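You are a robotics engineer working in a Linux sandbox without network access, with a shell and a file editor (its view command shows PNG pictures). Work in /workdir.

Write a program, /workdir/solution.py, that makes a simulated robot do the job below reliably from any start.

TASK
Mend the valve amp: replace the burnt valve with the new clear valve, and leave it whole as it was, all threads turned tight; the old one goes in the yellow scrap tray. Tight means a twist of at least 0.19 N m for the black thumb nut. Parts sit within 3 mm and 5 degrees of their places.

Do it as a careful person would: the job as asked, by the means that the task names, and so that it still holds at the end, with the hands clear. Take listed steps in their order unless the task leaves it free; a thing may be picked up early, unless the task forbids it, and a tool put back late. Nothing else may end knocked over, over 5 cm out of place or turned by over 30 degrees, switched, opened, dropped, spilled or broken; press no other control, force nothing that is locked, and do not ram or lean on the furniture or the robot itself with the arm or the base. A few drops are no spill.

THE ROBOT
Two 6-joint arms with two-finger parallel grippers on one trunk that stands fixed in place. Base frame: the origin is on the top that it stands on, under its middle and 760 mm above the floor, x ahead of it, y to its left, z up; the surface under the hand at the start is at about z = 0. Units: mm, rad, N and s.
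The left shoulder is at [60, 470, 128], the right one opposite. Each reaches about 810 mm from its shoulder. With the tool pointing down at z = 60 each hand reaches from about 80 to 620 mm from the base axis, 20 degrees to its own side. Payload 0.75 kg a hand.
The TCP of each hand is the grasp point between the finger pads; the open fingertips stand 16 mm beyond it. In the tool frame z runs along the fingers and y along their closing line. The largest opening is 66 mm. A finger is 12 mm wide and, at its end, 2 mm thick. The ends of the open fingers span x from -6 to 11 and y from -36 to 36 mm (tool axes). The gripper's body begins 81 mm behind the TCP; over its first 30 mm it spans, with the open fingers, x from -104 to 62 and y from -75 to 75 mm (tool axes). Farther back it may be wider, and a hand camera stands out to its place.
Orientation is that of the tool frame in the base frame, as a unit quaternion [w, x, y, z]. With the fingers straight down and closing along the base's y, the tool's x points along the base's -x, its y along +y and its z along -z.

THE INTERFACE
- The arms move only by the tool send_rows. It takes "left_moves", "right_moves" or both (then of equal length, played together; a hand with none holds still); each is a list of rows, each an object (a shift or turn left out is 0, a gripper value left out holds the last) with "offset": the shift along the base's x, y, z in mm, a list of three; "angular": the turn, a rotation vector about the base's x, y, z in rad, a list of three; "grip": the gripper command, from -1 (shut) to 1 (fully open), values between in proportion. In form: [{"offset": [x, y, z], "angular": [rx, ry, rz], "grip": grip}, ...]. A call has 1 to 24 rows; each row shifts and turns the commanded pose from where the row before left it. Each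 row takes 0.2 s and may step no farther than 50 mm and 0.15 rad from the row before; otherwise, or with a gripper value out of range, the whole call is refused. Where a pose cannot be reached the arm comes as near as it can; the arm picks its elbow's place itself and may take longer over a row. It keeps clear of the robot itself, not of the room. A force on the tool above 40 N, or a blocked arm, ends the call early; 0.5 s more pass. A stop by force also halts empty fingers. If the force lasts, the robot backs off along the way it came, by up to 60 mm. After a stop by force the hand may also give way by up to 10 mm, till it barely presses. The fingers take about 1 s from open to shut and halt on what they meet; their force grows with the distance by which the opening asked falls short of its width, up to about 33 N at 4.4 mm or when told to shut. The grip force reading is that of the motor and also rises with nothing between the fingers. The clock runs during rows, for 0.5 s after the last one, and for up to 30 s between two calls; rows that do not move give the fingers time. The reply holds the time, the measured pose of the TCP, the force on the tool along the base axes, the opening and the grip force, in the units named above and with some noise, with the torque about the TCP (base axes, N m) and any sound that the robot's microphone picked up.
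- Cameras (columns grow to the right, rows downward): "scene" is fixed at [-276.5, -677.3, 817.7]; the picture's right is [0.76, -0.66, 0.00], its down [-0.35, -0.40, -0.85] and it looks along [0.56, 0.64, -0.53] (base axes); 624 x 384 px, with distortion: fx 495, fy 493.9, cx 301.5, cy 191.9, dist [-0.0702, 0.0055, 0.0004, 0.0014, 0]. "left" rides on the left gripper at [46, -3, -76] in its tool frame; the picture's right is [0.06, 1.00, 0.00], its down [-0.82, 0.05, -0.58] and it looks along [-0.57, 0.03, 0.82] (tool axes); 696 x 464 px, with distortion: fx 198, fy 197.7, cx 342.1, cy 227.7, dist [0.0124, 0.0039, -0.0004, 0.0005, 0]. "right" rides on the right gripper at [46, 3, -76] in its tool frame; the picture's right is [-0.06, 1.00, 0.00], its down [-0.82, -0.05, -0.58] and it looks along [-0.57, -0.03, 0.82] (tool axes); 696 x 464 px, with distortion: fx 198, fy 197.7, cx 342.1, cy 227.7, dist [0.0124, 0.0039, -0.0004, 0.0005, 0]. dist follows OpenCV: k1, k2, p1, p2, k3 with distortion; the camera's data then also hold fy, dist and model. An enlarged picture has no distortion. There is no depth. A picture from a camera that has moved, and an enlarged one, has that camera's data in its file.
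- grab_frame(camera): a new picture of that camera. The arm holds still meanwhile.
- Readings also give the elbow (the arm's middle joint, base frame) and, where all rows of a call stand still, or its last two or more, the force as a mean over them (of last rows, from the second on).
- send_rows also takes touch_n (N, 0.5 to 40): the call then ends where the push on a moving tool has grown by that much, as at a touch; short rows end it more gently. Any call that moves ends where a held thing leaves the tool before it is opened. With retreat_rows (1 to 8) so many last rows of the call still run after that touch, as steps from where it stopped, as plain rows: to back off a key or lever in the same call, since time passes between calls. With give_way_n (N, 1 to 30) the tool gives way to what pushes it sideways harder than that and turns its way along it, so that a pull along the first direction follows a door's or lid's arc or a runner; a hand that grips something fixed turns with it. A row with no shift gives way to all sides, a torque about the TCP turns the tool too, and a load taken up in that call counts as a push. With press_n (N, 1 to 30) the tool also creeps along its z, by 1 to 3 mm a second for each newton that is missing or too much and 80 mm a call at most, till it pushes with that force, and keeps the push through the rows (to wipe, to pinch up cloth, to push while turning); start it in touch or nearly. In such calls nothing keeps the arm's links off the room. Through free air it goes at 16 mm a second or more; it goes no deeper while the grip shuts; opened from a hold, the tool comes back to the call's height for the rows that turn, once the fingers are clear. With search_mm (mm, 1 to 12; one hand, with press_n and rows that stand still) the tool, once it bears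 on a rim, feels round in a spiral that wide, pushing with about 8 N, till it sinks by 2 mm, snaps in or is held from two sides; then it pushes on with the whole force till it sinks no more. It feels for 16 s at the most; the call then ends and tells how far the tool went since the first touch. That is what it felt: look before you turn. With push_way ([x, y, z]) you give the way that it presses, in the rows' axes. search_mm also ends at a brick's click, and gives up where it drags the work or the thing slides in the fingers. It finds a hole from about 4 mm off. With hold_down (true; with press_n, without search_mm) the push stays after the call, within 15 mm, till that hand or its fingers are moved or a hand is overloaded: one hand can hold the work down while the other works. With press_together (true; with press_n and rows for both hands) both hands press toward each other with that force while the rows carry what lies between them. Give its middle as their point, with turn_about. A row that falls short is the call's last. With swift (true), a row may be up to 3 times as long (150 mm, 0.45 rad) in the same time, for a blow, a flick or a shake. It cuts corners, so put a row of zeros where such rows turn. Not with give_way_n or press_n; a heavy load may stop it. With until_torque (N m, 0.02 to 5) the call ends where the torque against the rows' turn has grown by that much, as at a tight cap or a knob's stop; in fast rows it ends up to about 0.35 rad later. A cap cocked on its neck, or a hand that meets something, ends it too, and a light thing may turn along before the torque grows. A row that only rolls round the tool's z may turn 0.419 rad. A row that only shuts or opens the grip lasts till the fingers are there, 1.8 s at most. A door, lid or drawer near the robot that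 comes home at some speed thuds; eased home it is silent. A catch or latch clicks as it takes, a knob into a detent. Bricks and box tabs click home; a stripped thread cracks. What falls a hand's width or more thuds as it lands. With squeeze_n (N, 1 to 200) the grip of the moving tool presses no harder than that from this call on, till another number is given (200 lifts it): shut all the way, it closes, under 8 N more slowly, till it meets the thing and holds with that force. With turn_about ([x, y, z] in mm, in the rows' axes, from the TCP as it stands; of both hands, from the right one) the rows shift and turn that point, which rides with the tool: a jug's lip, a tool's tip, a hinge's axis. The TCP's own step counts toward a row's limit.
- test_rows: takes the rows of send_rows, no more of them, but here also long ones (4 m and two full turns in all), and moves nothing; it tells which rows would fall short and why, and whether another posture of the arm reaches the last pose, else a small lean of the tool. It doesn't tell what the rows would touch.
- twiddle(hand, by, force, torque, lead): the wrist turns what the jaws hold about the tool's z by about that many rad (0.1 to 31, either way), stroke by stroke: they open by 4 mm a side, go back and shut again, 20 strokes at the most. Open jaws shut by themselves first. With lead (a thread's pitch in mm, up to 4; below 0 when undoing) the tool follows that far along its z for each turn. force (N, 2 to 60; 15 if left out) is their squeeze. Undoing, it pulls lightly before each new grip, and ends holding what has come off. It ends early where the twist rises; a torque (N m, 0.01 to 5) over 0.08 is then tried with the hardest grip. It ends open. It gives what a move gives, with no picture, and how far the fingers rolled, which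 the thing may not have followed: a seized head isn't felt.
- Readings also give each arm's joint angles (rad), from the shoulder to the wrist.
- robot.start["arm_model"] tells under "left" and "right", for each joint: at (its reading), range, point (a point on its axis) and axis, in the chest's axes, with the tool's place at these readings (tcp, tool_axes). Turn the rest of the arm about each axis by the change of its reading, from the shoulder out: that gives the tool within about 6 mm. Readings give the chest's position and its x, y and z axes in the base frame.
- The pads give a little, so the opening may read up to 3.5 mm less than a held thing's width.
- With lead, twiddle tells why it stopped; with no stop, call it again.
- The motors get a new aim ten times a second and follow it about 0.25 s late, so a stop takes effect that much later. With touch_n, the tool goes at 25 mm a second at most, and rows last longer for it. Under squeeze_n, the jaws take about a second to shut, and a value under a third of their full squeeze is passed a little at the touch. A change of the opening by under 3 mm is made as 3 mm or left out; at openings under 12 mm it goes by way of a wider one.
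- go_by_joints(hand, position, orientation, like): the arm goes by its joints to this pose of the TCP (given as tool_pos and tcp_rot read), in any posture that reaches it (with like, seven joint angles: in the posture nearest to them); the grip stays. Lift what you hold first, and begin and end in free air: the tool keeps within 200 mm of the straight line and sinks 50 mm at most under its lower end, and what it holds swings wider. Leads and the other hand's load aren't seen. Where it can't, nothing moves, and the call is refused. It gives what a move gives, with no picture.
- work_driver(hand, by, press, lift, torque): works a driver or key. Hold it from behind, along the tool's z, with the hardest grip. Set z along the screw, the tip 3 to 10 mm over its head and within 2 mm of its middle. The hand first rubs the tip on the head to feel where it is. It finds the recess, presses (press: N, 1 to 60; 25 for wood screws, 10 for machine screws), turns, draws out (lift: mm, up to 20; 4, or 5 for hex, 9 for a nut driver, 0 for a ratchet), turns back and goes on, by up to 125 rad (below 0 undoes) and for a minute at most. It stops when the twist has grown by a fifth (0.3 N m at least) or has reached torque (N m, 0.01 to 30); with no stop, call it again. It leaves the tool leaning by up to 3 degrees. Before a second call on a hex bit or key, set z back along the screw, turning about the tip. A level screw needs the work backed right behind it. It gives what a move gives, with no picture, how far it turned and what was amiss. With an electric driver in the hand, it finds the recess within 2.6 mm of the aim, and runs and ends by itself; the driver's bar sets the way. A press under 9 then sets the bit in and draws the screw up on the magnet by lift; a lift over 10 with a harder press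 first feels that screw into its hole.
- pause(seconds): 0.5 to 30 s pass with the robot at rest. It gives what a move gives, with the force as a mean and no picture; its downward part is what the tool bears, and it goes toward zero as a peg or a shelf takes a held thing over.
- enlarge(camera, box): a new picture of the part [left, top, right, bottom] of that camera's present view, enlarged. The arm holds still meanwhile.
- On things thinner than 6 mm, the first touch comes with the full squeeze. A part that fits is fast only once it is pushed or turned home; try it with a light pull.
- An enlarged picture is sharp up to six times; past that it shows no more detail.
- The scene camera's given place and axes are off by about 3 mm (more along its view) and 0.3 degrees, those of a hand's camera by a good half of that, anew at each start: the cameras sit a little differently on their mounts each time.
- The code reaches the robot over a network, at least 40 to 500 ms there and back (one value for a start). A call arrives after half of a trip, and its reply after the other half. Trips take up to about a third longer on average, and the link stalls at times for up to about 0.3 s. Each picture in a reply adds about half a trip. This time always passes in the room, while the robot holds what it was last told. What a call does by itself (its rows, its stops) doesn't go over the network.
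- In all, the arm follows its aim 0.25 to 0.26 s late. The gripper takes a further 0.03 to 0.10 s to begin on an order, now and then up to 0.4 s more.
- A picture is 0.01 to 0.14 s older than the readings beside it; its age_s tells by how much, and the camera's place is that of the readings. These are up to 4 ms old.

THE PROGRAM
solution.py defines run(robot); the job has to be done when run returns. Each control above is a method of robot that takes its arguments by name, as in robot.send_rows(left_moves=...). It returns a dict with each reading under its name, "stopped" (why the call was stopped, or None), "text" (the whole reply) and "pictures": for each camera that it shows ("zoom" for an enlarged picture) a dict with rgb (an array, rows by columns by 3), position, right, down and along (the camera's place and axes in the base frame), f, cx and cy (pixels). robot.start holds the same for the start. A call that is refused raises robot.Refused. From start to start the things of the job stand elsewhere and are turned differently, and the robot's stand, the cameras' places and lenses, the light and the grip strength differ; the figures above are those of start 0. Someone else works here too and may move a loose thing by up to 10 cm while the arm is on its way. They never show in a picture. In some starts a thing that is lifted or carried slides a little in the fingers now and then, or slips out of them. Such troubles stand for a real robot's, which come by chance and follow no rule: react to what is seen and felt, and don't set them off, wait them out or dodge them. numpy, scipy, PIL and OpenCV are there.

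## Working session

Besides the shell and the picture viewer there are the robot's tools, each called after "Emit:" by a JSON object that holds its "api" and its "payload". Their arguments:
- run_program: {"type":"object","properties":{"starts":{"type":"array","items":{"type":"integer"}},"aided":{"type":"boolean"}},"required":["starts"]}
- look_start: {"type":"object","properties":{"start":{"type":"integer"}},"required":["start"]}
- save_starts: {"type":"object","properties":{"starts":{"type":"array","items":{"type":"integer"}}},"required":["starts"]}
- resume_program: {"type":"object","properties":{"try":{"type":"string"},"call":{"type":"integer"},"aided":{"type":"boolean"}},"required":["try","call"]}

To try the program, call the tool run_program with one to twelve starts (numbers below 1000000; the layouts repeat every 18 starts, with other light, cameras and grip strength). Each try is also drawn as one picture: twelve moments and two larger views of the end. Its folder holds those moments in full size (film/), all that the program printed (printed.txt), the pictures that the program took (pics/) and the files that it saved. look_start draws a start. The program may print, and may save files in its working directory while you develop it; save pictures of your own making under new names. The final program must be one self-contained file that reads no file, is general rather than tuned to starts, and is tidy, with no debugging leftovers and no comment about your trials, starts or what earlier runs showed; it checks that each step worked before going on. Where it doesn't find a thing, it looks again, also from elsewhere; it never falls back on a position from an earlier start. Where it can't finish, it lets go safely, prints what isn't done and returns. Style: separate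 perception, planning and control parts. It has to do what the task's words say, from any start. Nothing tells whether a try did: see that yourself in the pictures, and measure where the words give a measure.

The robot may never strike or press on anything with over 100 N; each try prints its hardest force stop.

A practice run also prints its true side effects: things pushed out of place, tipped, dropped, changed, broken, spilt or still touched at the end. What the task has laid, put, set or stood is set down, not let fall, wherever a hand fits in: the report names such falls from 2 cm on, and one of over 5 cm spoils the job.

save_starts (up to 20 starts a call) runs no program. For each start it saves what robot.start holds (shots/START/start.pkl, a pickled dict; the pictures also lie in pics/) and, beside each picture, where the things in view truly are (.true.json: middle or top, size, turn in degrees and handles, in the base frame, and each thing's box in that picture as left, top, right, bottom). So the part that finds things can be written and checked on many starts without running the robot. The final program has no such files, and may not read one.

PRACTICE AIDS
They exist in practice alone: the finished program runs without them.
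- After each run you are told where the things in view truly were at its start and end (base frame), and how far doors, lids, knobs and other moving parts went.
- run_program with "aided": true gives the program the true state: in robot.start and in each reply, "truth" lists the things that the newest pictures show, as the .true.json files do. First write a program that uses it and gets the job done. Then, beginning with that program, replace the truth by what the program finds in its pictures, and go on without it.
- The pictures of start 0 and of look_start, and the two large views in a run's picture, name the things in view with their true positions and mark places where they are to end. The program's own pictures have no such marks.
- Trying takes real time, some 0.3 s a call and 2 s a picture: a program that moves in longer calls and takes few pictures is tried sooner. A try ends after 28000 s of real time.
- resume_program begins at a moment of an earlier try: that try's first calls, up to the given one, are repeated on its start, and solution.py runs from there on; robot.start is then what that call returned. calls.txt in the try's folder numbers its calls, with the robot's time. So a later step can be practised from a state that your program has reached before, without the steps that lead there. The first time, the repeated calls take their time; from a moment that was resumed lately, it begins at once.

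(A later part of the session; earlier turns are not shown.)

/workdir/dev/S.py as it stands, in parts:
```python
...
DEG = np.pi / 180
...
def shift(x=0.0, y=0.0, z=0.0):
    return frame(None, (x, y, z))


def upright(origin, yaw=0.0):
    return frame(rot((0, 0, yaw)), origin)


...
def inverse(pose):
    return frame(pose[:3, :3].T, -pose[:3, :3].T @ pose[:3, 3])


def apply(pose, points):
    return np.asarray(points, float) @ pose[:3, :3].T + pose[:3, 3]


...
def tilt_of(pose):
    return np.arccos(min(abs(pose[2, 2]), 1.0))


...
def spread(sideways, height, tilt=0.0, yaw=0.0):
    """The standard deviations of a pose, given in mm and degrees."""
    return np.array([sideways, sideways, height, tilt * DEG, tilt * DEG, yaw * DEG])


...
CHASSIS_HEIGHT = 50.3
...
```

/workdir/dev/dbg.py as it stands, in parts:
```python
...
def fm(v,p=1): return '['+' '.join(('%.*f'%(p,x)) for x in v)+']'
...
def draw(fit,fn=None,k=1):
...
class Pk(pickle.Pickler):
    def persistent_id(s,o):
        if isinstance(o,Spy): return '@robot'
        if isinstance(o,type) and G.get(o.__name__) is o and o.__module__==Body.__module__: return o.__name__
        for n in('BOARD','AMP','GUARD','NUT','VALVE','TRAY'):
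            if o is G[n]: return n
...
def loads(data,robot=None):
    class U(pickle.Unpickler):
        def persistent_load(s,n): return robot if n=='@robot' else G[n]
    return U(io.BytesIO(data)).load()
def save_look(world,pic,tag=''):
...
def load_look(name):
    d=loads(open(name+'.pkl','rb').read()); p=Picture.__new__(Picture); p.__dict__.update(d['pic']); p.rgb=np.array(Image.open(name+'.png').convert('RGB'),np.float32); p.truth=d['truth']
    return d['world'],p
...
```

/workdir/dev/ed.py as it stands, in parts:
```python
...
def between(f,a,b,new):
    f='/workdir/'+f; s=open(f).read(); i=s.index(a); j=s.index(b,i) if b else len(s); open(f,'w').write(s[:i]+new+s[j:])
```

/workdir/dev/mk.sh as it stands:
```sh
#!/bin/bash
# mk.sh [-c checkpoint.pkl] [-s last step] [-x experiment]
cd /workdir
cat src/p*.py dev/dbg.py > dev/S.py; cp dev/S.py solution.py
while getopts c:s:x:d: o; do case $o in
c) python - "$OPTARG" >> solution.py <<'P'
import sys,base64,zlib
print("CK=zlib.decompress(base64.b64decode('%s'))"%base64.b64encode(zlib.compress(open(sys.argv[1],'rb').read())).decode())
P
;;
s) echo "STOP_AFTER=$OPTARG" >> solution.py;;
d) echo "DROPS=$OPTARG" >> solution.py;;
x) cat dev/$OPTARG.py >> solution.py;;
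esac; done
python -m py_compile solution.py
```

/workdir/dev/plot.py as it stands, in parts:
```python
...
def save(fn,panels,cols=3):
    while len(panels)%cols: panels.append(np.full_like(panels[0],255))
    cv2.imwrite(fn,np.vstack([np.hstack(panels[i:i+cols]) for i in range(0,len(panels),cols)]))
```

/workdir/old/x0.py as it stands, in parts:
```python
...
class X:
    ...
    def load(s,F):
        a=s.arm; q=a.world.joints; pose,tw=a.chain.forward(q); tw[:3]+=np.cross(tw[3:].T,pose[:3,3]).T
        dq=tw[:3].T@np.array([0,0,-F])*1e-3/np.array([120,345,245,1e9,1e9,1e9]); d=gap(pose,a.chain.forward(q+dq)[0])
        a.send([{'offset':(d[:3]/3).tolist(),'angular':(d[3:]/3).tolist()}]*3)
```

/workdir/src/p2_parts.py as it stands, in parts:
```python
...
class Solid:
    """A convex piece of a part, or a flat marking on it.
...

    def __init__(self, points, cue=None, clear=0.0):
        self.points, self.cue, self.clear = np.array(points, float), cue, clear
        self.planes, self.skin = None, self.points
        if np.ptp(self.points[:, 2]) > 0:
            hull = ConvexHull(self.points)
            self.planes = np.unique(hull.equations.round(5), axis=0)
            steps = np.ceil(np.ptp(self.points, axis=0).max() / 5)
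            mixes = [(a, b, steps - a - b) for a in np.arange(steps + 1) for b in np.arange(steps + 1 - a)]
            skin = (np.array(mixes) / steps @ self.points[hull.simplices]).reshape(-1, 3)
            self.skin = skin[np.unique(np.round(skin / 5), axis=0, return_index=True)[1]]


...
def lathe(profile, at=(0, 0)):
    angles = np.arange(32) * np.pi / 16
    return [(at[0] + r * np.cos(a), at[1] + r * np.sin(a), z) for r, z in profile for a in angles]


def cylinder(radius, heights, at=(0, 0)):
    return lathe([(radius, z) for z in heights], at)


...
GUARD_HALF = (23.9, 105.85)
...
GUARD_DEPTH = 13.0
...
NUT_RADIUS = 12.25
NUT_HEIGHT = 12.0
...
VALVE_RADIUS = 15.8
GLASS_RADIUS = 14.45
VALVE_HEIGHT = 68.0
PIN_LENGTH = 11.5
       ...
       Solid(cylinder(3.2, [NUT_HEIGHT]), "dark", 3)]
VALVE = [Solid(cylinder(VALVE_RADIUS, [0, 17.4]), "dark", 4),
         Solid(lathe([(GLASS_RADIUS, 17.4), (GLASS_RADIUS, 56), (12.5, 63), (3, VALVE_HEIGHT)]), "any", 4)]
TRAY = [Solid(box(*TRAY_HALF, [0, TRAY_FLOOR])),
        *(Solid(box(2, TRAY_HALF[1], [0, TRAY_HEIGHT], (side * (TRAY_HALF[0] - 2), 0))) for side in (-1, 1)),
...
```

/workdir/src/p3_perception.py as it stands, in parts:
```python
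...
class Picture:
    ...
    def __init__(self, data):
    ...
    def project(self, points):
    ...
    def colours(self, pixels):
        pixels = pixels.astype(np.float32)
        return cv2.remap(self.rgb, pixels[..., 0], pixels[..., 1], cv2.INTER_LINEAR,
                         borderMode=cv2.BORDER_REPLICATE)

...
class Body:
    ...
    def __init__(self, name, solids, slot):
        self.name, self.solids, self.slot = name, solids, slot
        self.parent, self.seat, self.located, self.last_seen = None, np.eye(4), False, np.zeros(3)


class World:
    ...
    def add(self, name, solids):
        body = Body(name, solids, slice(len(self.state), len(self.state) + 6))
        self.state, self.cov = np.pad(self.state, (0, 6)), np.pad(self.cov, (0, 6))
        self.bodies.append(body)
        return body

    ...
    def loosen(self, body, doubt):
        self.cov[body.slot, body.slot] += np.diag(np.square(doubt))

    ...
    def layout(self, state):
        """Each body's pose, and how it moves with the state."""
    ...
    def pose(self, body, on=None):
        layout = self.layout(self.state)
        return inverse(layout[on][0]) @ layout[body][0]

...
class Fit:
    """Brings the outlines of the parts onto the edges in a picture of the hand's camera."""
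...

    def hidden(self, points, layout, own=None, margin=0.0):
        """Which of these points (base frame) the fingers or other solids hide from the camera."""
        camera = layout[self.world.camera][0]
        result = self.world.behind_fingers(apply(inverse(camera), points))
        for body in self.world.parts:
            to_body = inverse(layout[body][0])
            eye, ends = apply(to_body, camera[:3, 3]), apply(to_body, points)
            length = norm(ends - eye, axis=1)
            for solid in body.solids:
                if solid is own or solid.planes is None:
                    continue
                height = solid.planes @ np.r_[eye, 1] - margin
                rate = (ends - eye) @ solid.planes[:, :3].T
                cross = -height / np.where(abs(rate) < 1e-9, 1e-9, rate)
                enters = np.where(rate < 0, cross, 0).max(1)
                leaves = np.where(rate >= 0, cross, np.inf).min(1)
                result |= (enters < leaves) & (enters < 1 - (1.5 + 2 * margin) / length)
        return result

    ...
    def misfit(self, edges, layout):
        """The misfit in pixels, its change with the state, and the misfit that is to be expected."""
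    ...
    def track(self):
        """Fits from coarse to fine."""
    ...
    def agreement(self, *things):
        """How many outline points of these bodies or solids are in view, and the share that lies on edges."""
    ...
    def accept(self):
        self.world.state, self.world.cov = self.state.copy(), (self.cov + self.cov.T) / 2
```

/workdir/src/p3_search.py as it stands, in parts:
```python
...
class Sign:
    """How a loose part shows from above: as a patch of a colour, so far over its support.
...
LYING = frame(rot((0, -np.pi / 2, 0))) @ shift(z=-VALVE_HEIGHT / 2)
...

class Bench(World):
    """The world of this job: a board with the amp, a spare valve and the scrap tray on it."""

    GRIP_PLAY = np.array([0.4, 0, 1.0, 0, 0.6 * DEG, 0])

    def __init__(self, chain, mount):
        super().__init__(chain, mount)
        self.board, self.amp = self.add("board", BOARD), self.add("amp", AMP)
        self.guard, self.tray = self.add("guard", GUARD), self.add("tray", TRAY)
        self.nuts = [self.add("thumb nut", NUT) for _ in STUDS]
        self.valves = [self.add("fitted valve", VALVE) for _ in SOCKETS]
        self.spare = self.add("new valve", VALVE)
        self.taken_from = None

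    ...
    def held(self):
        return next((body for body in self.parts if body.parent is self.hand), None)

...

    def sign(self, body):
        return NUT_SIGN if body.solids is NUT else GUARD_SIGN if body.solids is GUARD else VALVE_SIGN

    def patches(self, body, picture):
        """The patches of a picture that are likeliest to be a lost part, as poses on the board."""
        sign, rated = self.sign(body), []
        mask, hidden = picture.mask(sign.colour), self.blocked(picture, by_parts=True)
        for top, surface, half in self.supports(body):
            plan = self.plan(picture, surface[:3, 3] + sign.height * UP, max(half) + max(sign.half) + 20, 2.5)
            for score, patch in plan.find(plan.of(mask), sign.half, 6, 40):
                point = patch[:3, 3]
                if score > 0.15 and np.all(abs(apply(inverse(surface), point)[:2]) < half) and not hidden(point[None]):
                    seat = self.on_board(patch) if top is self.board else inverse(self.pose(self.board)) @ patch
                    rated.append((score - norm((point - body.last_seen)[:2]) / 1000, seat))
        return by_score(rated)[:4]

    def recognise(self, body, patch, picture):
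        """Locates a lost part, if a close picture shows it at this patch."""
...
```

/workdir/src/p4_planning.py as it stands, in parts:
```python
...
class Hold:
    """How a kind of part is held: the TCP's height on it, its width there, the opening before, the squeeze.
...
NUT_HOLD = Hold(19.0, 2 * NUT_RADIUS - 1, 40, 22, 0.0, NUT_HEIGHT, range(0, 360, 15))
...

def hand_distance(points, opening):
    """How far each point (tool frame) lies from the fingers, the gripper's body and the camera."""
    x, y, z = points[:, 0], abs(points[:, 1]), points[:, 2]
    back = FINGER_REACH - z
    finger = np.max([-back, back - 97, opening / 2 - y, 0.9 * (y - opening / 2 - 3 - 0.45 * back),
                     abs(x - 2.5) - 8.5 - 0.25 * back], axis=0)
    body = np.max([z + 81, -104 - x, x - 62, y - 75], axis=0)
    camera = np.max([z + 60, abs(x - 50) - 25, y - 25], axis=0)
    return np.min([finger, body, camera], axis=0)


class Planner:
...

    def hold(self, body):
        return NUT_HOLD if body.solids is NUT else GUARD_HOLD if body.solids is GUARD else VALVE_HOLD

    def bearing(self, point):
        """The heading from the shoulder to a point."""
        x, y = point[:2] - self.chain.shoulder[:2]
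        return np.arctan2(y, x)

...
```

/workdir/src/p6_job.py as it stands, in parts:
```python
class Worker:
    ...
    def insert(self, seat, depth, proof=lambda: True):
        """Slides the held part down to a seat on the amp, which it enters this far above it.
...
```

View /tmp/a.png

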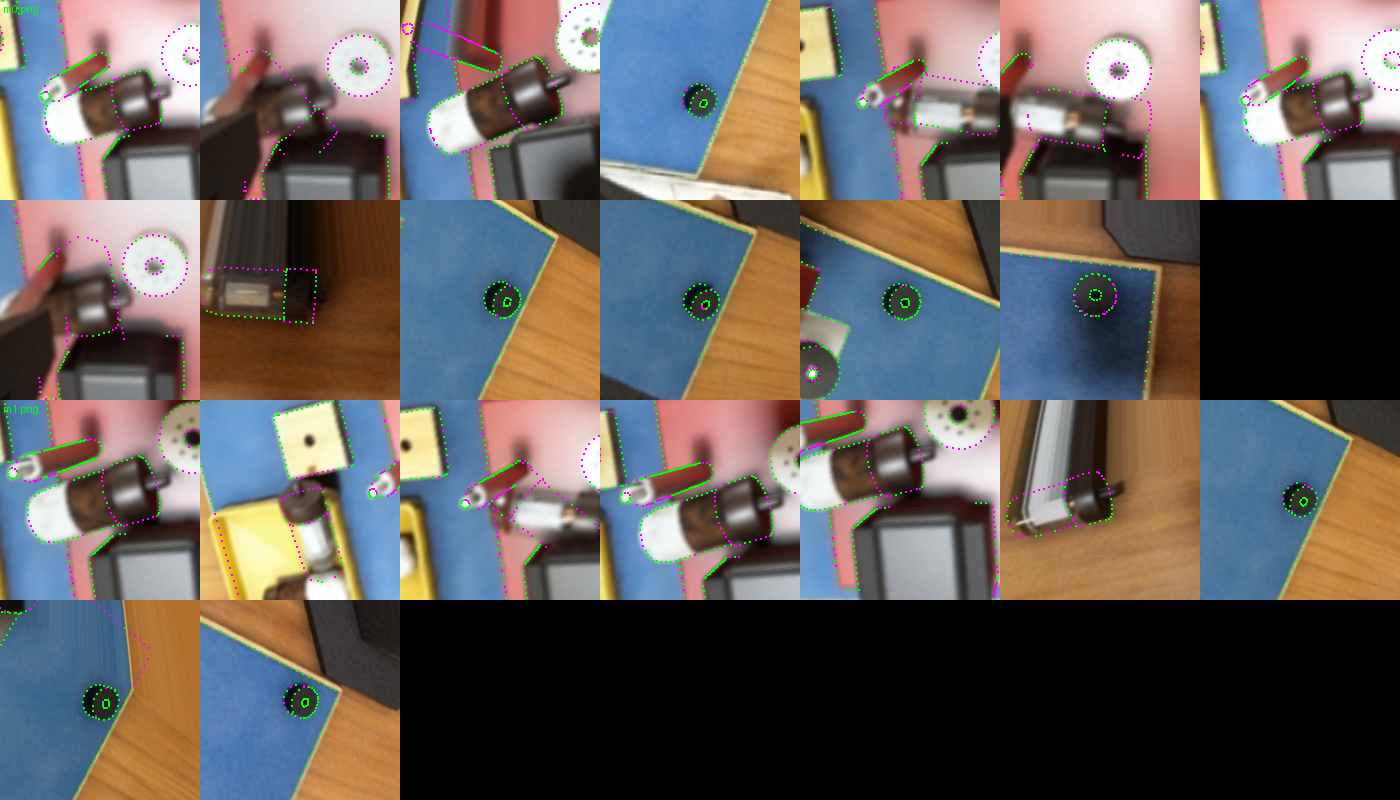

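```bash
cd /workdir && cat dev/mont.py; grep -n "patches" runs/036_start102/log.txt runs/035_start17/log.txt; ls runs/036_start102/*c.png runs/035_start17/*c.png | tr '\n' ' '
```

```text
import sys
from PIL import Image, ImageDraw
out=sys.argv[1]; cols=int(sys.argv[2]); fs=sys.argv[3:]
ims=[Image.open(f).convert('RGB') for f in fs]
w=max(i.width for i in ims); h=max(i.height for i in ims)
W=Image.new('RGB',(w*cols,h*((len(ims)+cols-1)//cols)))
for k,i in enumerate(ims):
    ImageDraw.Draw(i).text((3,3),fs[k].split('/')[-1],fill=(0,255,0))
    W.paste(i,((k%cols)*w,(k//cols)*h))
W.save(out)
runs/036_start102/log.txt:663:   patches new ['[233 412 26]', '[271 409 26]', '[278 177 76]', '[261 -28 30]']
runs/036_start102/log.txt:674:   patches new ['[233 412 26]', '[273 412 26]', '[196 165 76]', '[281 185 76]']
runs/036_start102/log.txt:685:   patches new ['[231 409 26]', '[266 409 26]', '[286 222 76]', '[256 -36 30]']
runs/036_start102/log.txt:695:   patches new ['[273 412 26]', '[233 407 26]', '[193 150 76]', '[259 -46 30]']
runs/036_start102/log.txt:706:   patches new ['[236 412 26]', '[276 412 26]', '[273 97 76]', '[319 -105 30]']
runs/036_start102/log.txt:752:   patches new ['[234 413 26]', '[272 410 26]', '[264 -27 30]', '[324 -102 30]']
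runs/035_start17/log.txt:60:   patches new ['[234 411 27]', '[274 416 27]', '[336 -82 27]', '[334 -79 31]']
runs/035_start17/L232c.png runs/035_start17/L233c.png runs/035_start17/L234c.png runs/035_start17/L235c.png runs/036_start102/L269c.png runs/036_start102/L270c.png runs/036_start102/L271c.png runs/036_start102/L272c.png runs/036_start102/L273c.png runs/036_start102/L276c.png runs/036_start102/L277c.png runs/036_start102/L278c.png runs/036_start102/L279c.png runs/036_start102/L280c.png runs/036_start102/L283c.png runs/036_start102/L284c.png runs/036_start102/L285c.png runs/036_start102/L286c.png runs/036_start102/L287c.png runs/036_start102/L290c.png runs/036_start102/L291c.png runs/036_start102/L292c.png runs/036_start102/L293c.png runs/036_start102/L294c.png runs/036_start102/L297c.png runs/036_start102/L298c.png runs/036_start102/L299c.png runs/036_start102/L300c.png runs/036_start102/L316c.png runs/036_start102/L317c.png runs/036_start102/L318c.png runs/036_start102/L319c.png runs/036_start102/L320c.png 
```

```bash
cd /workdir && R=runs/036_start102; python dev/mont.py /tmp/a.png 2 $R/L269c.png $R/L276c.png $R/L300c.png runs/035_start17/L232c.png $R/L305.png $R/L306.png
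```

```text
(no output)
```

View /tmp/a.png

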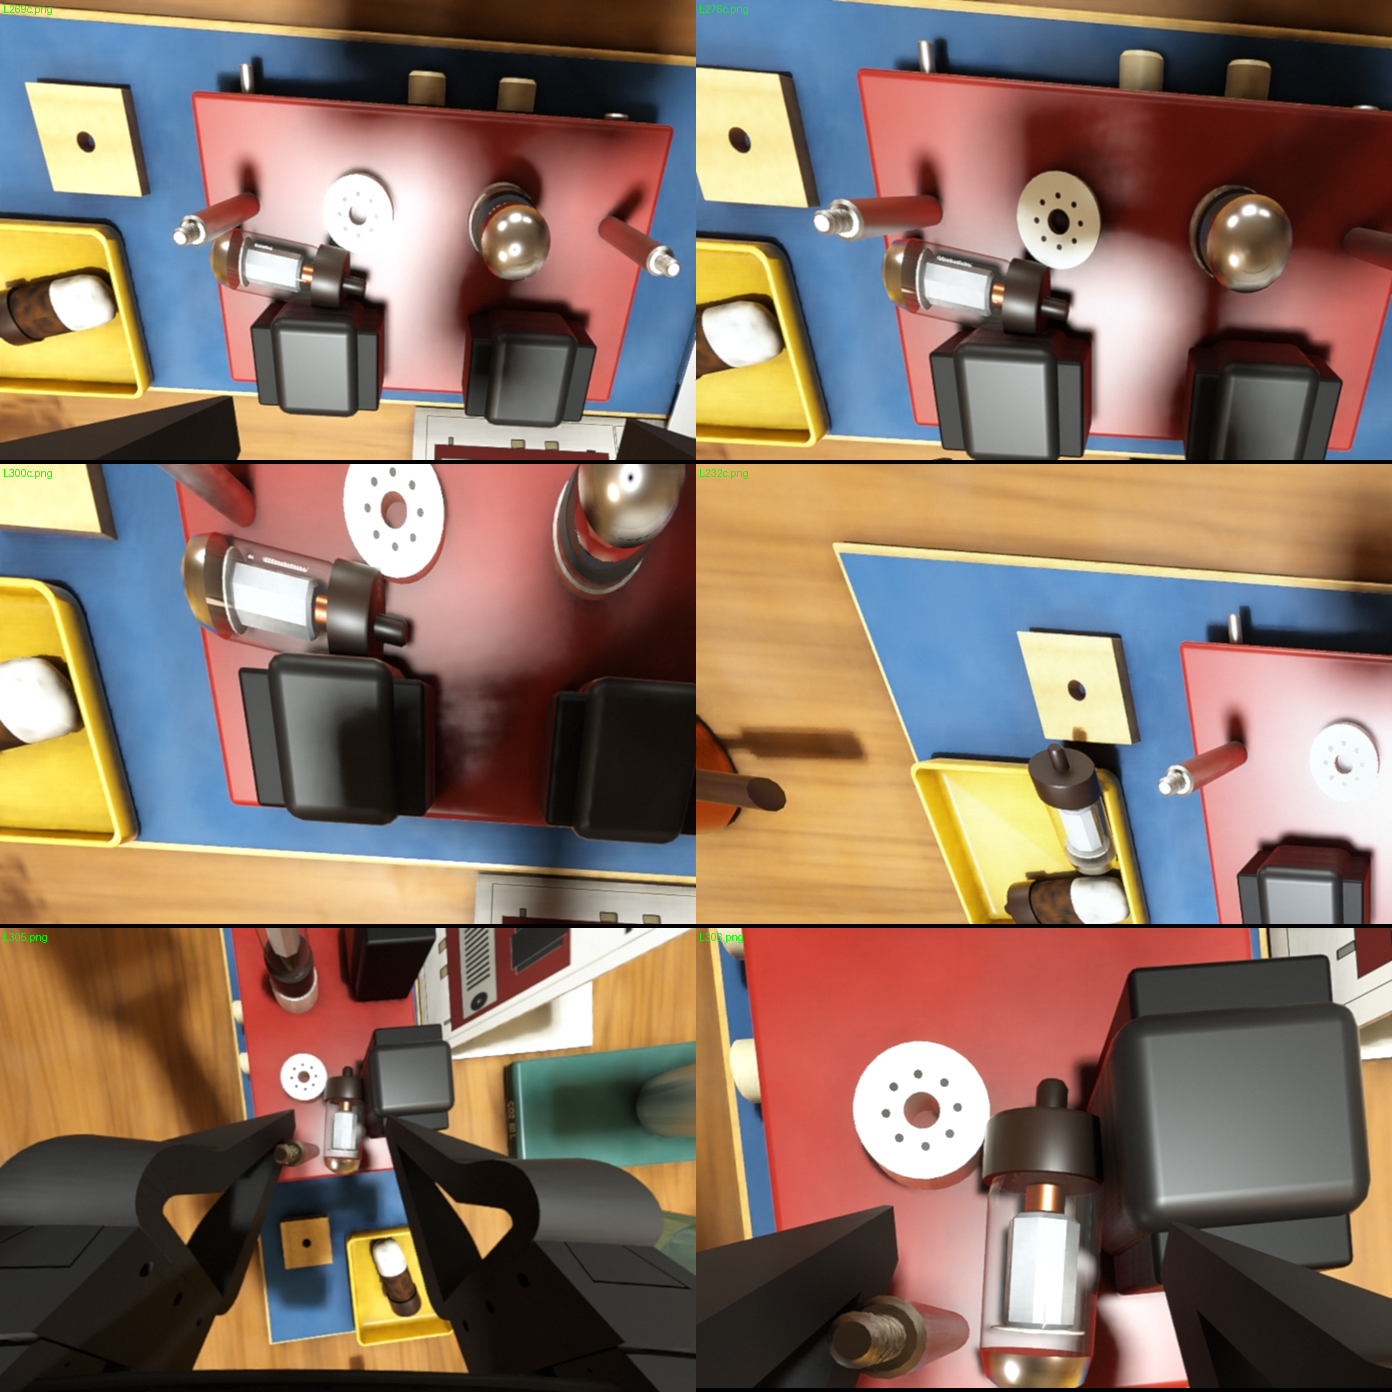

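```bash
cd /workdir && grep -n "solids is\|_SIGN\|_HOLD\b" src/*.py | cut -c1-170; cat dev/t13.py
```

```text
src/p3_search.py:68:NUT_SIGN = Sign("dark", (NUT_RADIUS + 3,), 8.0, [shift(z=-8.0)], 6, spread(2, 4, 8), 0.68)
src/p3_search.py:69:GUARD_SIGN = Sign("grey", GUARD_HALF, GUARD_DEPTH, [shift()], 6, spread(4, 6, 8, 4), 0.68)
src/p3_search.py:70:VALVE_SIGN = Sign("dark", (VALVE_RADIUS + 3,), VALVE_RADIUS,
src/p3_search.py:110:        return apply(self.pose(body, on), (0, 0, VALVE_HEIGHT / 2 * (body.solids is VALVE)))
src/p3_search.py:276:        return NUT_SIGN if body.solids is NUT else GUARD_SIGN if body.solids is GUARD else VALVE_SIGN
src/p3_search.py:308:        mixed_up = body.solids is VALVE and self.lies(body) and self.sooty(picture, body) == (body is self.spare)
src/p4_planning.py:22:NUT_HOLD = Hold(19.0, 2 * NUT_RADIUS - 1, 40, 22, 0.0, NUT_HEIGHT, range(0, 360, 15))
src/p4_planning.py:23:GUARD_HOLD = Hold(5.0, 2 * GUARD_HALF[0], 66, 28, GUARD_DEPTH, 0.0, (-90, 90))
src/p4_planning.py:24:VALVE_HOLD = Hold(52.0, 2 * GLASS_RADIUS - 1, 46, 200, PIN_LENGTH, VALVE_HEIGHT, range(0, 360, 15))
src/p4_planning.py:47:        return NUT_HOLD if body.solids is NUT else GUARD_HOLD if body.solids is GUARD else VALVE_HOLD
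src/p4_planning.py:170:                room = min(hand_distance(apply(inverse(pose), points), VALVE_HOLD.opening).min() for pose in poses)
src/p6_job.py:161:        arm.grip(VALVE_HOLD.opening)
src/p6_job.py:198:            if bench.held and bench.held.solids is VALVE and not bench.lies(bench.held):
src/p6_job.py:293:        arm.grip(NUT_HOLD.opening + 10)
src/p6_job.py:296:        arm.settle(bench.pose(nut) @ pointing_down((0, 0, NUT_HOLD.height), yaw_of(bench.pose(bench.hand, nut))), 0.9)
src/p6_job.py:329:            self.clasp(nut, NUT_HOLD.squeeze)
src/p6_job.py:333:            self.regrip(nut, -arm.WRIST_RANGE, NUT_HOLD.squeeze if stroke else 200)
src/p6_job.py:472:            self.regrip(nut, arm.WRIST_RANGE, NUT_HOLD.squeeze)
src/p6_job.py:475:        arm.grip(NUT_HOLD.opening)
src/p6_job.py:476:        arm.glide(raised(arm.pose, NUT_HOLD.hover), 8)
import sys; sys.path.insert(0,'/workdir/dev'); from t12 import *
from multiprocessing import Pool
def desc(T):
    z=T[:3,2]; h=-T[2,3]/z[2]; foot=apply(T,(0,0,-11.5)); return np.r_[foot[:2],h]
def one(a):
    (r,step),ns=a; res=[]
    for delta in DELTAS:
        seat=None; out=[]
        for i,n in enumerate(ns[:5]):
            w,p=load_look('%s/L%03d'%(r,n)); b=w.held
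            if seat is None: w.take(b); base=desc(w.pose(b,w.hand))
            else:
                if i==1: seat=shift(z=-delta)@seat
                w.put(b,w.hand,seat,np.zeros(6)); w.cov[b.slot,b.slot]=cov
            f=w.update(p); seat=w.pose(b,w.hand); cov=w.cov[b.slot,b.slot].copy(); out.append('%.2f'%f.agreement(b)[1])
        res.append(fm(desc(seat)-base)+(' '.join(out) if delta==0 else ''))
    return '%s s%d '%(r[5:],step)+'  '.join(res)
DELTAS=eval(sys.argv[2])
if __name__=='__main__':
    D=collections.defaultdict(list)
    for r,step,n in held_looks(sys.argv[3:]):
        if step in eval(sys.argv[1]): D[(r,step)].append(n)
    for o in Pool(2).imap(one,D.items()): print(o,flush=True)
```

```bash
cd /workdir && python - <<'E'
import sys; sys.path.insert(0,'dev'); from ed import *
sub('src/p2_parts.py','''    def __init__(self, points, cue=None, clear=0.0):
        self.points, self.cue, self.clear = np.array(points, float), cue, clear
''','''    def __init__(self, points, cue=None, clear=0.0, opaque=True):
        self.points, self.cue, self.clear, self.opaque = np.array(points, float), cue, clear, opaque
''')
between('src/p2_parts.py','VALVE = [Solid','TRAY = [','''BULB = [(GLASS_RADIUS, 17.4), (GLASS_RADIUS, 56), (12.5, 63), (3, VALVE_HEIGHT)]
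VALVE = [Solid(cylinder(VALVE_RADIUS, [0, 17.4]), "dark", 4),
         Solid(cylinder(3.7, [-PIN_LENGTH, 0]), "dark", 4),
         Solid(lathe(BULB), "any", 4)]
CLEAR_VALVE = [*VALVE[:2],
               Solid(lathe(BULB), "any", 2, opaque=False),
               Solid(lathe(BULB[1:])),
               Solid(cylinder(9.5, [25, 52]), "any", 4)]
''')
sub('src/p3_perception.py','if solid is own or solid.planes is None:','if solid.planes is None or not solid.opaque:')
sub('src/p3_perception.py','def hidden(self, points, layout, own=None, margin=0.0):','def hidden(self, points, layout, margin=0.0):')
sub('src/p3_perception.py','self.name, self.solids, self.slot = name, solids, slot','self.name, self.kind, self.solids, self.slot = name, name.split()[-1], solids, slot')
sub('src/p3_search.py','self.add("new valve", VALVE)','self.add("new valve", CLEAR_VALVE)')
sub('src/p3_search.py','VALVE_HEIGHT / 2 * (body.solids is VALVE)','VALVE_HEIGHT / 2 * (body.kind == "valve")')
sub('src/p3_search.py','mixed_up = body.solids is VALVE','mixed_up = body.kind == "valve"')
between('src/p3_search.py','NUT_SIGN =','\n\nclass Bench','''SIGNS = {
    "nut": Sign("dark", (NUT_RADIUS + 3,), 8.0, [shift(z=-8.0)], 6, spread(2, 4, 2), 0.66),
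    "guard": Sign("grey", GUARD_HALF, GUARD_DEPTH, [shift()], 6, spread(4, 6, 8, 4), 0.68),
    "valve": Sign("dark", (VALVE_RADIUS + 3,), VALVE_RADIUS,
                  [upright((0, 0, 0), yaw * DEG) @ LYING @ shift(z=16) for yaw in range(0, 360, 6)],
                  24, np.array([6, 2, 3, 4 * DEG, 12 * DEG, 0]), 0.56),
}
''')
between('src/p3_search.py','    def sign(self, body):','    def patches','')
s=open('src/p3_search.py').read().replace('self.sign(body)','SIGNS[body.kind]'); open('src/p3_search.py','w').write(s)
between('src/p4_planning.py','NUT_HOLD =','\n\ndef hand_distance','''NUT_HOLD = Hold(19.0, 2 * NUT_RADIUS - 1, 40, 22, 0.0, NUT_HEIGHT, range(0, 360, 15))
GUARD_HOLD = Hold(5.0, 2 * GUARD_HALF[0], 66, 28, GUARD_DEPTH, 0.0, (-90, 90))
VALVE_HOLD = Hold(52.0, 2 * GLASS_RADIUS - 1, 46, 200, PIN_LENGTH, VALVE_HEIGHT, range(0, 360, 15))
HOLDS = {"nut": NUT_HOLD, "guard": GUARD_HOLD, "valve": VALVE_HOLD}
''')
between('src/p4_planning.py','    def hold(self, body):','    def bearing','')
import re
for f in('src/p4_planning.py','src/p6_job.py'):
    s=open(f).read(); s=re.sub(r'self\.(?:planner\.)?hold\(([\w.]+)\)',r'HOLDS[\1.kind]',s).replace('bench.held.solids is VALVE','bench.held.kind == "valve"'); open(f,'w').write(s)
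sub('dev/dbg.py',"'NUT','VALVE','TRAY'","'NUT','VALVE','CLEAR_VALVE','TRAY'")
sub('dev/dbg.py',"    return U(io.BytesIO(data)).load()","""    d=U(io.BytesIO(data)).load(); w=d['world'] if 'world' in d else d['job'].bench
    for b in w.bodies: b.kind=b.name.split()[-1]; b.last_seen=getattr(b,'last_seen',np.zeros(3))
    w.spare.solids=CLEAR_VALVE
    return d""")
E
bash dev/mk.sh; cat > dev/t20.py <<'E'
import sys,glob; sys.path.insert(0,'dev'); from S import *
shows=Fit.shows; last={}
def sh(f,b,*a): last['a']=[f.agreement(b)]+[(lambda g:(len(g),round(float(np.mean(g)),2) if len(g) else 0))(sum([list(e.found&(abs(f.misfit(e,f.world.layout(f.state))[0])<2*f.misfit(e,f.world.layout(f.state))[2])) for e in f.edges if e.body is b and e.solid is s],[])) for s in b.solids if s.cue]; last['f']=draw(f,None,2); last['m']=apply(f.world.layout(f.state)[b][0],(0,0,34)); last['t']=tilt_of(f.world.layout(f.state)[b][0])/DEG; return shows(f,b,*a)
Fit.shows=sh; ims=[]
for n,pt in [('036_start102/L%dc'%k,(273,97,76)) for k in(269,270,276,283,290,297,300,316)]+[('036_start102/L306',(273,97,76))]+[('035_start17/L%dc'%k,(263,-50,27)) for k in (232,235)]:
    w,p=load_look('runs/'+n); b=w.spare; b.located=False
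    uv=p.project(apply(inverse(w.pose(w.camera)@p.lens),pt))
    if not p.shows(apply(inverse(w.pose(w.camera)@p.lens),pt)): continue
    t=time.time(); r=w.recognise(b,inverse(w.pose(w.board))@shift(*pt),p)
    print(n,r,fm(last['m']),'tilt %.0f'%last['t'],last['a'],'%.1fs'%(time.time()-t))
    x,y=(uv*2).astype(int)+200; ims.append(np.pad(last['f'],((200,200),(200,200),(0,0)))[y-150:y+200,x-220:x+130])
ims+=[0*ims[0]]*(-len(ims)%4); Image.fromarray(np.vstack([np.hstack(ims[i:i+4]) for i in range(0,len(ims),4)])).save('/tmp/a.png')
E
python dev/t20.py
```

```text
036_start102/L269c False [273.3 74.7 80.0] tilt 86 [(100, np.float64(0.41)), (25, 0.28), (10, 0.2), (31, 0.58), (34, 0.41)] 1.6s
036_start102/L276c False [274.3 72.8 73.8] tilt 83 [(118, np.float64(0.4661016949152542)), (28, 0.29), (12, 0.25), (42, 0.55), (36, 0.58)] 1.6s
036_start102/L283c False [297.2 92.8 72.5] tilt 83 [(65, np.float64(0.3076923076923077)), (28, 0.39), (12, 0.08), (16, 0.38), (9, 0.22)] 1.4s
036_start102/L290c False [264.9 70.1 77.6] tilt 87 [(118, np.float64(0.4067796610169492)), (34, 0.26), (7, 0.29), (49, 0.59), (28, 0.29)] 1.6s
036_start102/L297c False [273.7 74.7 78.3] tilt 85 [(113, np.float64(0.5221238938053098)), (29, 0.59), (12, 0.5), (36, 0.81), (36, 0.19)] 1.5s
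036_start102/L300c False [273.6 74.6 77.9] tilt 85 [(113, np.float64(0.49557522123893805)), (30, 0.47), (12, 0.5), (35, 0.83), (36, 0.19)] 1.5s
036_start102/L316c False [274.4 76.8 76.9] tilt 86 [(102, np.float64(0.5098039215686274)), (27, 0.44), (10, 0.0), (35, 0.66), (30, 0.57)] 1.4s
036_start102/L306 False [258.6 66.8 72.9] tilt 84 [(245, np.float64(0.4816326530612245)), (52, 0.25), (11, 0.82), (105, 0.46), (77, 0.62)] 2.6s
035_start17/L232c False [295.8 -48.2 27.5] tilt 88 [(81, np.float64(0.41975308641975306)), (23, 0.17), (12, 0.42), (23, 0.57), (23, 0.52)] 1.2s
035_start17/L235c False [295.8 -48.5 27.2] tilt 89 [(81, np.float64(0.4567901234567901)), (23, 0.17), (12, 0.5), (22, 0.64), (24, 0.54)] 1.3s
```

View /tmp/a.png

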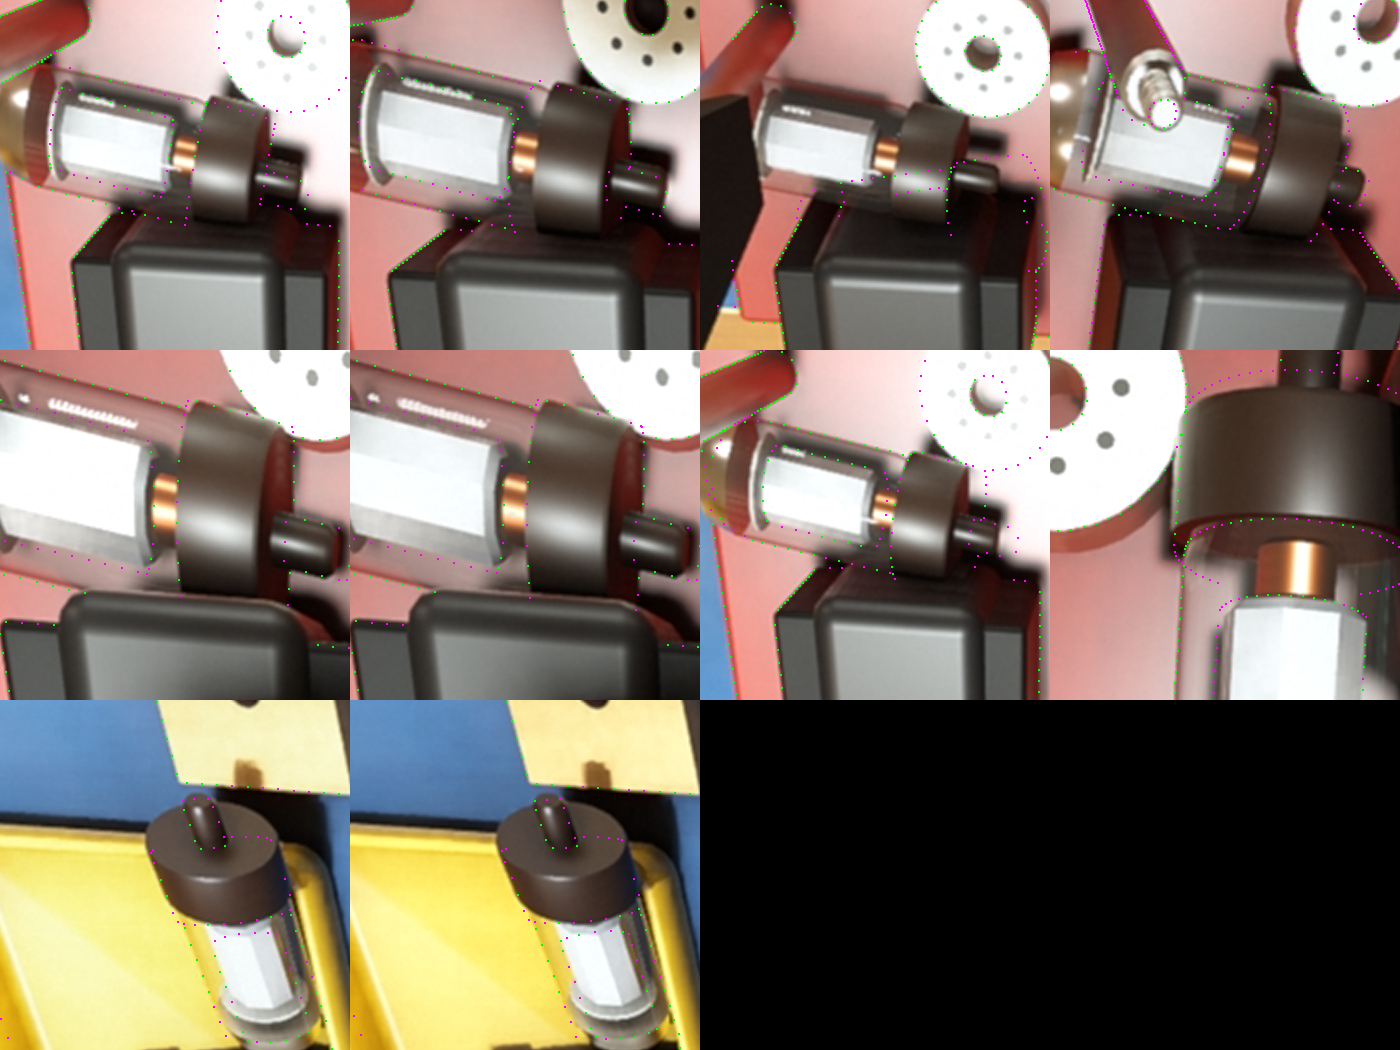

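```bash
cd /workdir && cat > dev/t21.py <<'E'
import sys,glob; sys.path.insert(0,'dev'); from S import *
ims=[]
for n in ('L300c','L306','L276c'):
    w,p=load_look('runs/036_start102/'+n); b=w.spare; b.located=False; w.loosen(w.hand,2*w.HAND_ERROR); Fit(w,p).track().accept()
    A=w.pose(w.amp)@upright((float(sys.argv[1]),float(sys.argv[2]),CHASSIS_HEIGHT+15.4),float(sys.argv[3])*DEG)
    u,v=np.meshgrid(np.arange(-20,80,1/13),np.arange(-18,18,1/13)); P=apply(A,np.stack([v,-u,0*u],-1))
    im=p.colours(p.project(apply(inverse(w.pose(w.camera)@p.lens),P))).astype(np.uint8)
    for x in range(-20,80,5):
        for y in range(-15,16,5): cv2.circle(im,(int((x+20)*13),int((y+18)*13)),2,(0,255,0) if x%10 else (0,255,255),-1)
        cv2.putText(im,str(x),(int((x+20)*13)-8,14),0,0.5,(0,255,255))
    ims.append(im)
Image.fromarray(np.vstack(ims)).save('/tmp/a.png')
E
python dev/t21.py 7 -43 -10
```

```text
(no output)
```

View /tmp/a.png

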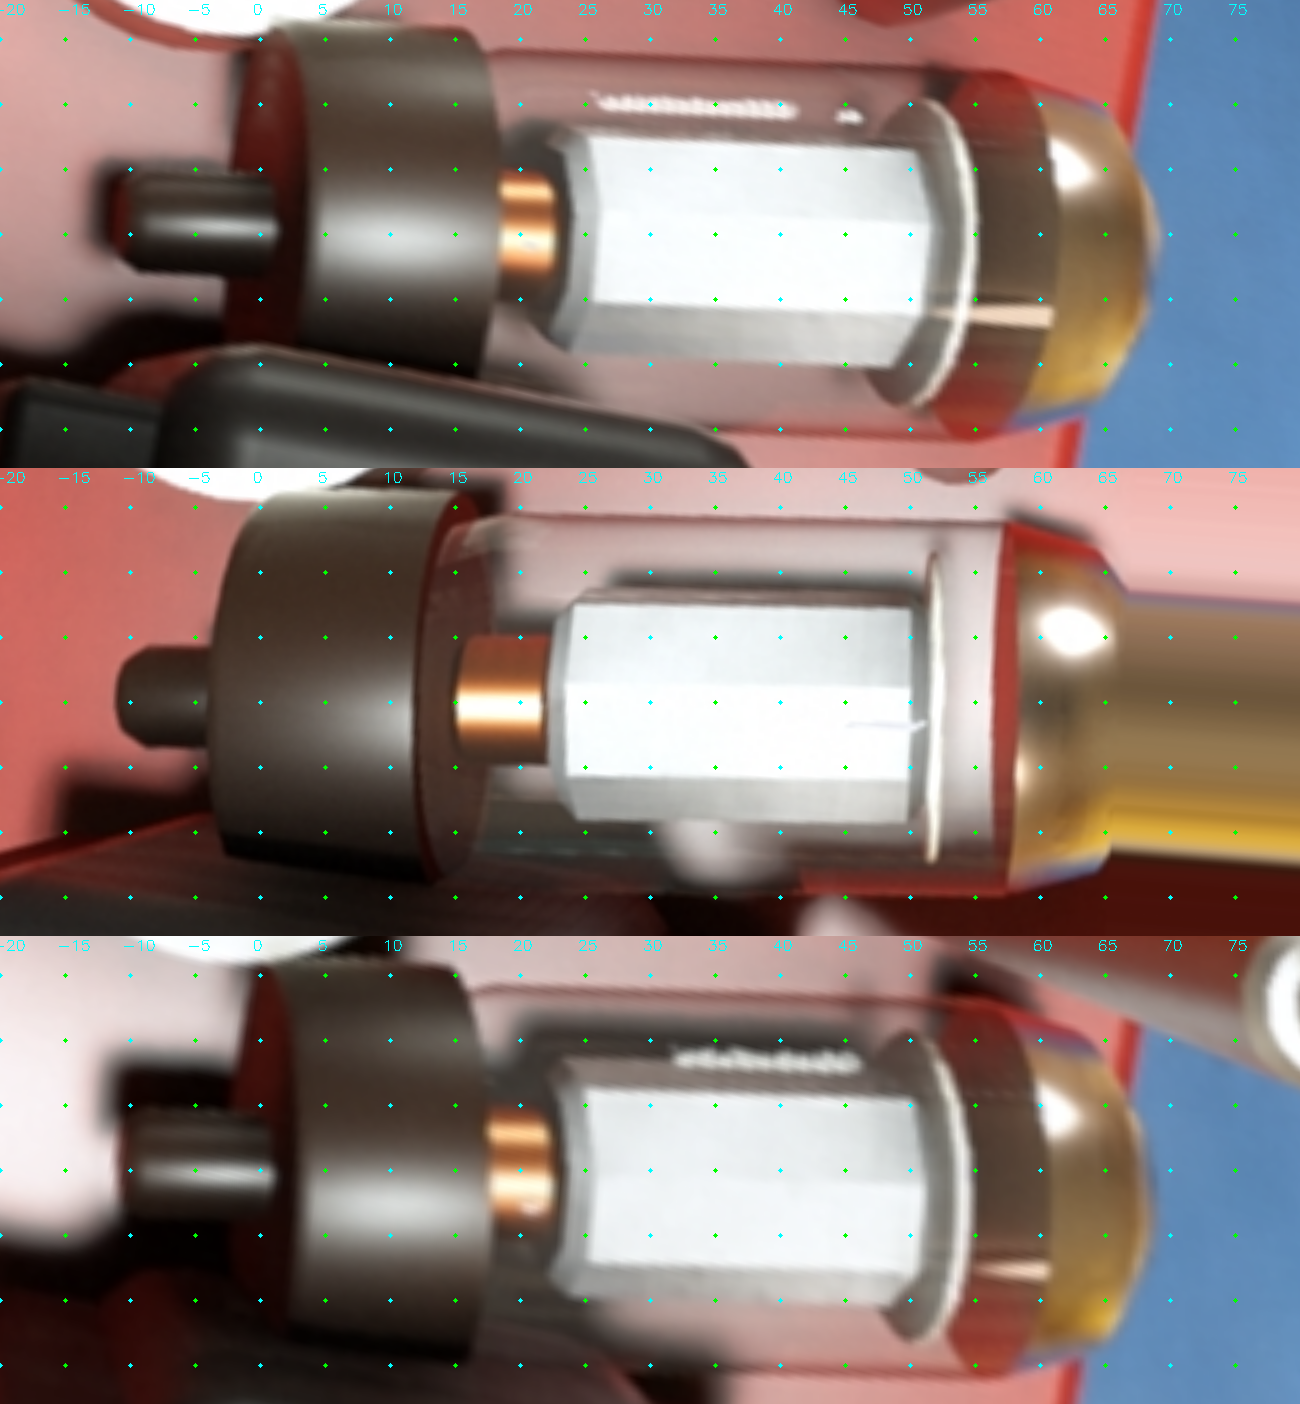

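```bash
cd /workdir && python - <<'E'
import sys; sys.path.insert(0,'dev'); from ed import *
between('src/p2_parts.py','BULB = [','TRAY = [','''BULB = [(13, 15), (GLASS_RADIUS, 17.5), (GLASS_RADIUS, 56), (12.5, 63), (3, VALVE_HEIGHT)]
VALVE = [Solid(cylinder(VALVE_RADIUS, [0, 15]), "dark", 4),
         Solid(lathe(BULB), "any", 4)]
CLEAR_VALVE = [VALVE[0],
               Solid(lathe(BULB), "any", 3, opaque=False),
               Solid(lathe([(12, 51), *BULB[2:]])),
               Solid(cylinder(8.7, [23, 50.5]), "light", 6)]
''')
E
bash dev/mk.sh; sed -i 's/x-220:x+130/x-260:x+90/' dev/t20.py; python dev/t20.py; cat dev/t12.py | head -30
```

```text
036_start102/L269c False [272.0 73.1 81.4] tilt 85 [(92, np.float64(0.5217391304347826)), (30, 0.23), (30, 0.67), (32, 0.66)] 1.3s
036_start102/L276c False [274.0 74.0 76.3] tilt 90 [(105, np.float64(0.5428571428571428)), (31, 0.55), (40, 0.8), (34, 0.24)] 1.4s
036_start102/L283c False [272.0 72.8 77.5] tilt 88 [(67, np.float64(0.5223880597014925)), (28, 0.39), (18, 0.44), (21, 0.76)] 1.2s
036_start102/L290c False [264.5 68.5 78.4] tilt 85 [(100, np.float64(0.52)), (28, 0.43), (51, 0.55), (21, 0.57)] 1.3s
036_start102/L297c True [273.4 73.5 75.8] tilt 90 [(102, np.float64(0.5980392156862745)), (31, 0.68), (37, 0.92), (34, 0.18)] 1.3s
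036_start102/L300c True [273.3 73.4 75.6] tilt 90 [(102, np.float64(0.6078431372549019)), (31, 0.71), (37, 0.89), (34, 0.21)] 1.3s
036_start102/L316c False [272.7 72.5 80.9] tilt 85 [(90, np.float64(0.5555555555555556)), (28, 0.36), (30, 0.6), (32, 0.69)] 1.3s
036_start102/L306 False [259.5 66.1 71.4] tilt 90 [(219, np.float64(0.5251141552511416)), (47, 0.13), (101, 0.76), (71, 0.45)] 2.2s
035_start17/L232c False [293.1 -49.6 26.0] tilt 89 [(73, np.float64(0.3698630136986301)), (26, 0.23), (24, 0.58), (23, 0.3)] 1.0s
035_start17/L235c False [292.7 -49.6 26.3] tilt 90 [(69, np.float64(0.391304347826087)), (24, 0.21), (23, 0.61), (22, 0.36)] 1.0s
import sys; sys.path.insert(0,'/workdir/dev'); from S import *
import glob,re,collections
def held_looks(prefixes):
    for f in sorted(sum((glob.glob('runs/%s*/log.txt'%p) for p in prefixes),[])):
        step=-1
        for l in open(f):
            m=re.match(r'== STEP (\d+)',l)
            if m: step=int(m[1])
            m=re.search(r'^#(\d+) look .*grip \[',l)
            if m: yield f[:-8],step,int(m[1])
if __name__=='__main__':
    D=collections.defaultdict(list)
    for r,step,n in held_looks(sys.argv[1:]):
        w=loads(open('%s/L%03d.pkl'%(r,n),'rb').read())['world']; b=w.held; T=w.pose(b,w.hand); z=T[:3,2]
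        h=-T[2,3]/z[2]; at=T[:3,3]+h*z
        D[(r,step)].append(np.r_[at[:2],h,np.degrees(z[:2])])
    for steps in((1,2),(9,10),(3,8),(7,),(6,)):
        a=np.array([v[0] for k,v in D.items() if k[1] in steps]); b=np.array([v[min(3,len(v)-1)] for k,v in D.items() if k[1] in steps])
        print(steps,'take',a.mean(0),a.std(0),'later',b.mean(0),b.std(0))
```

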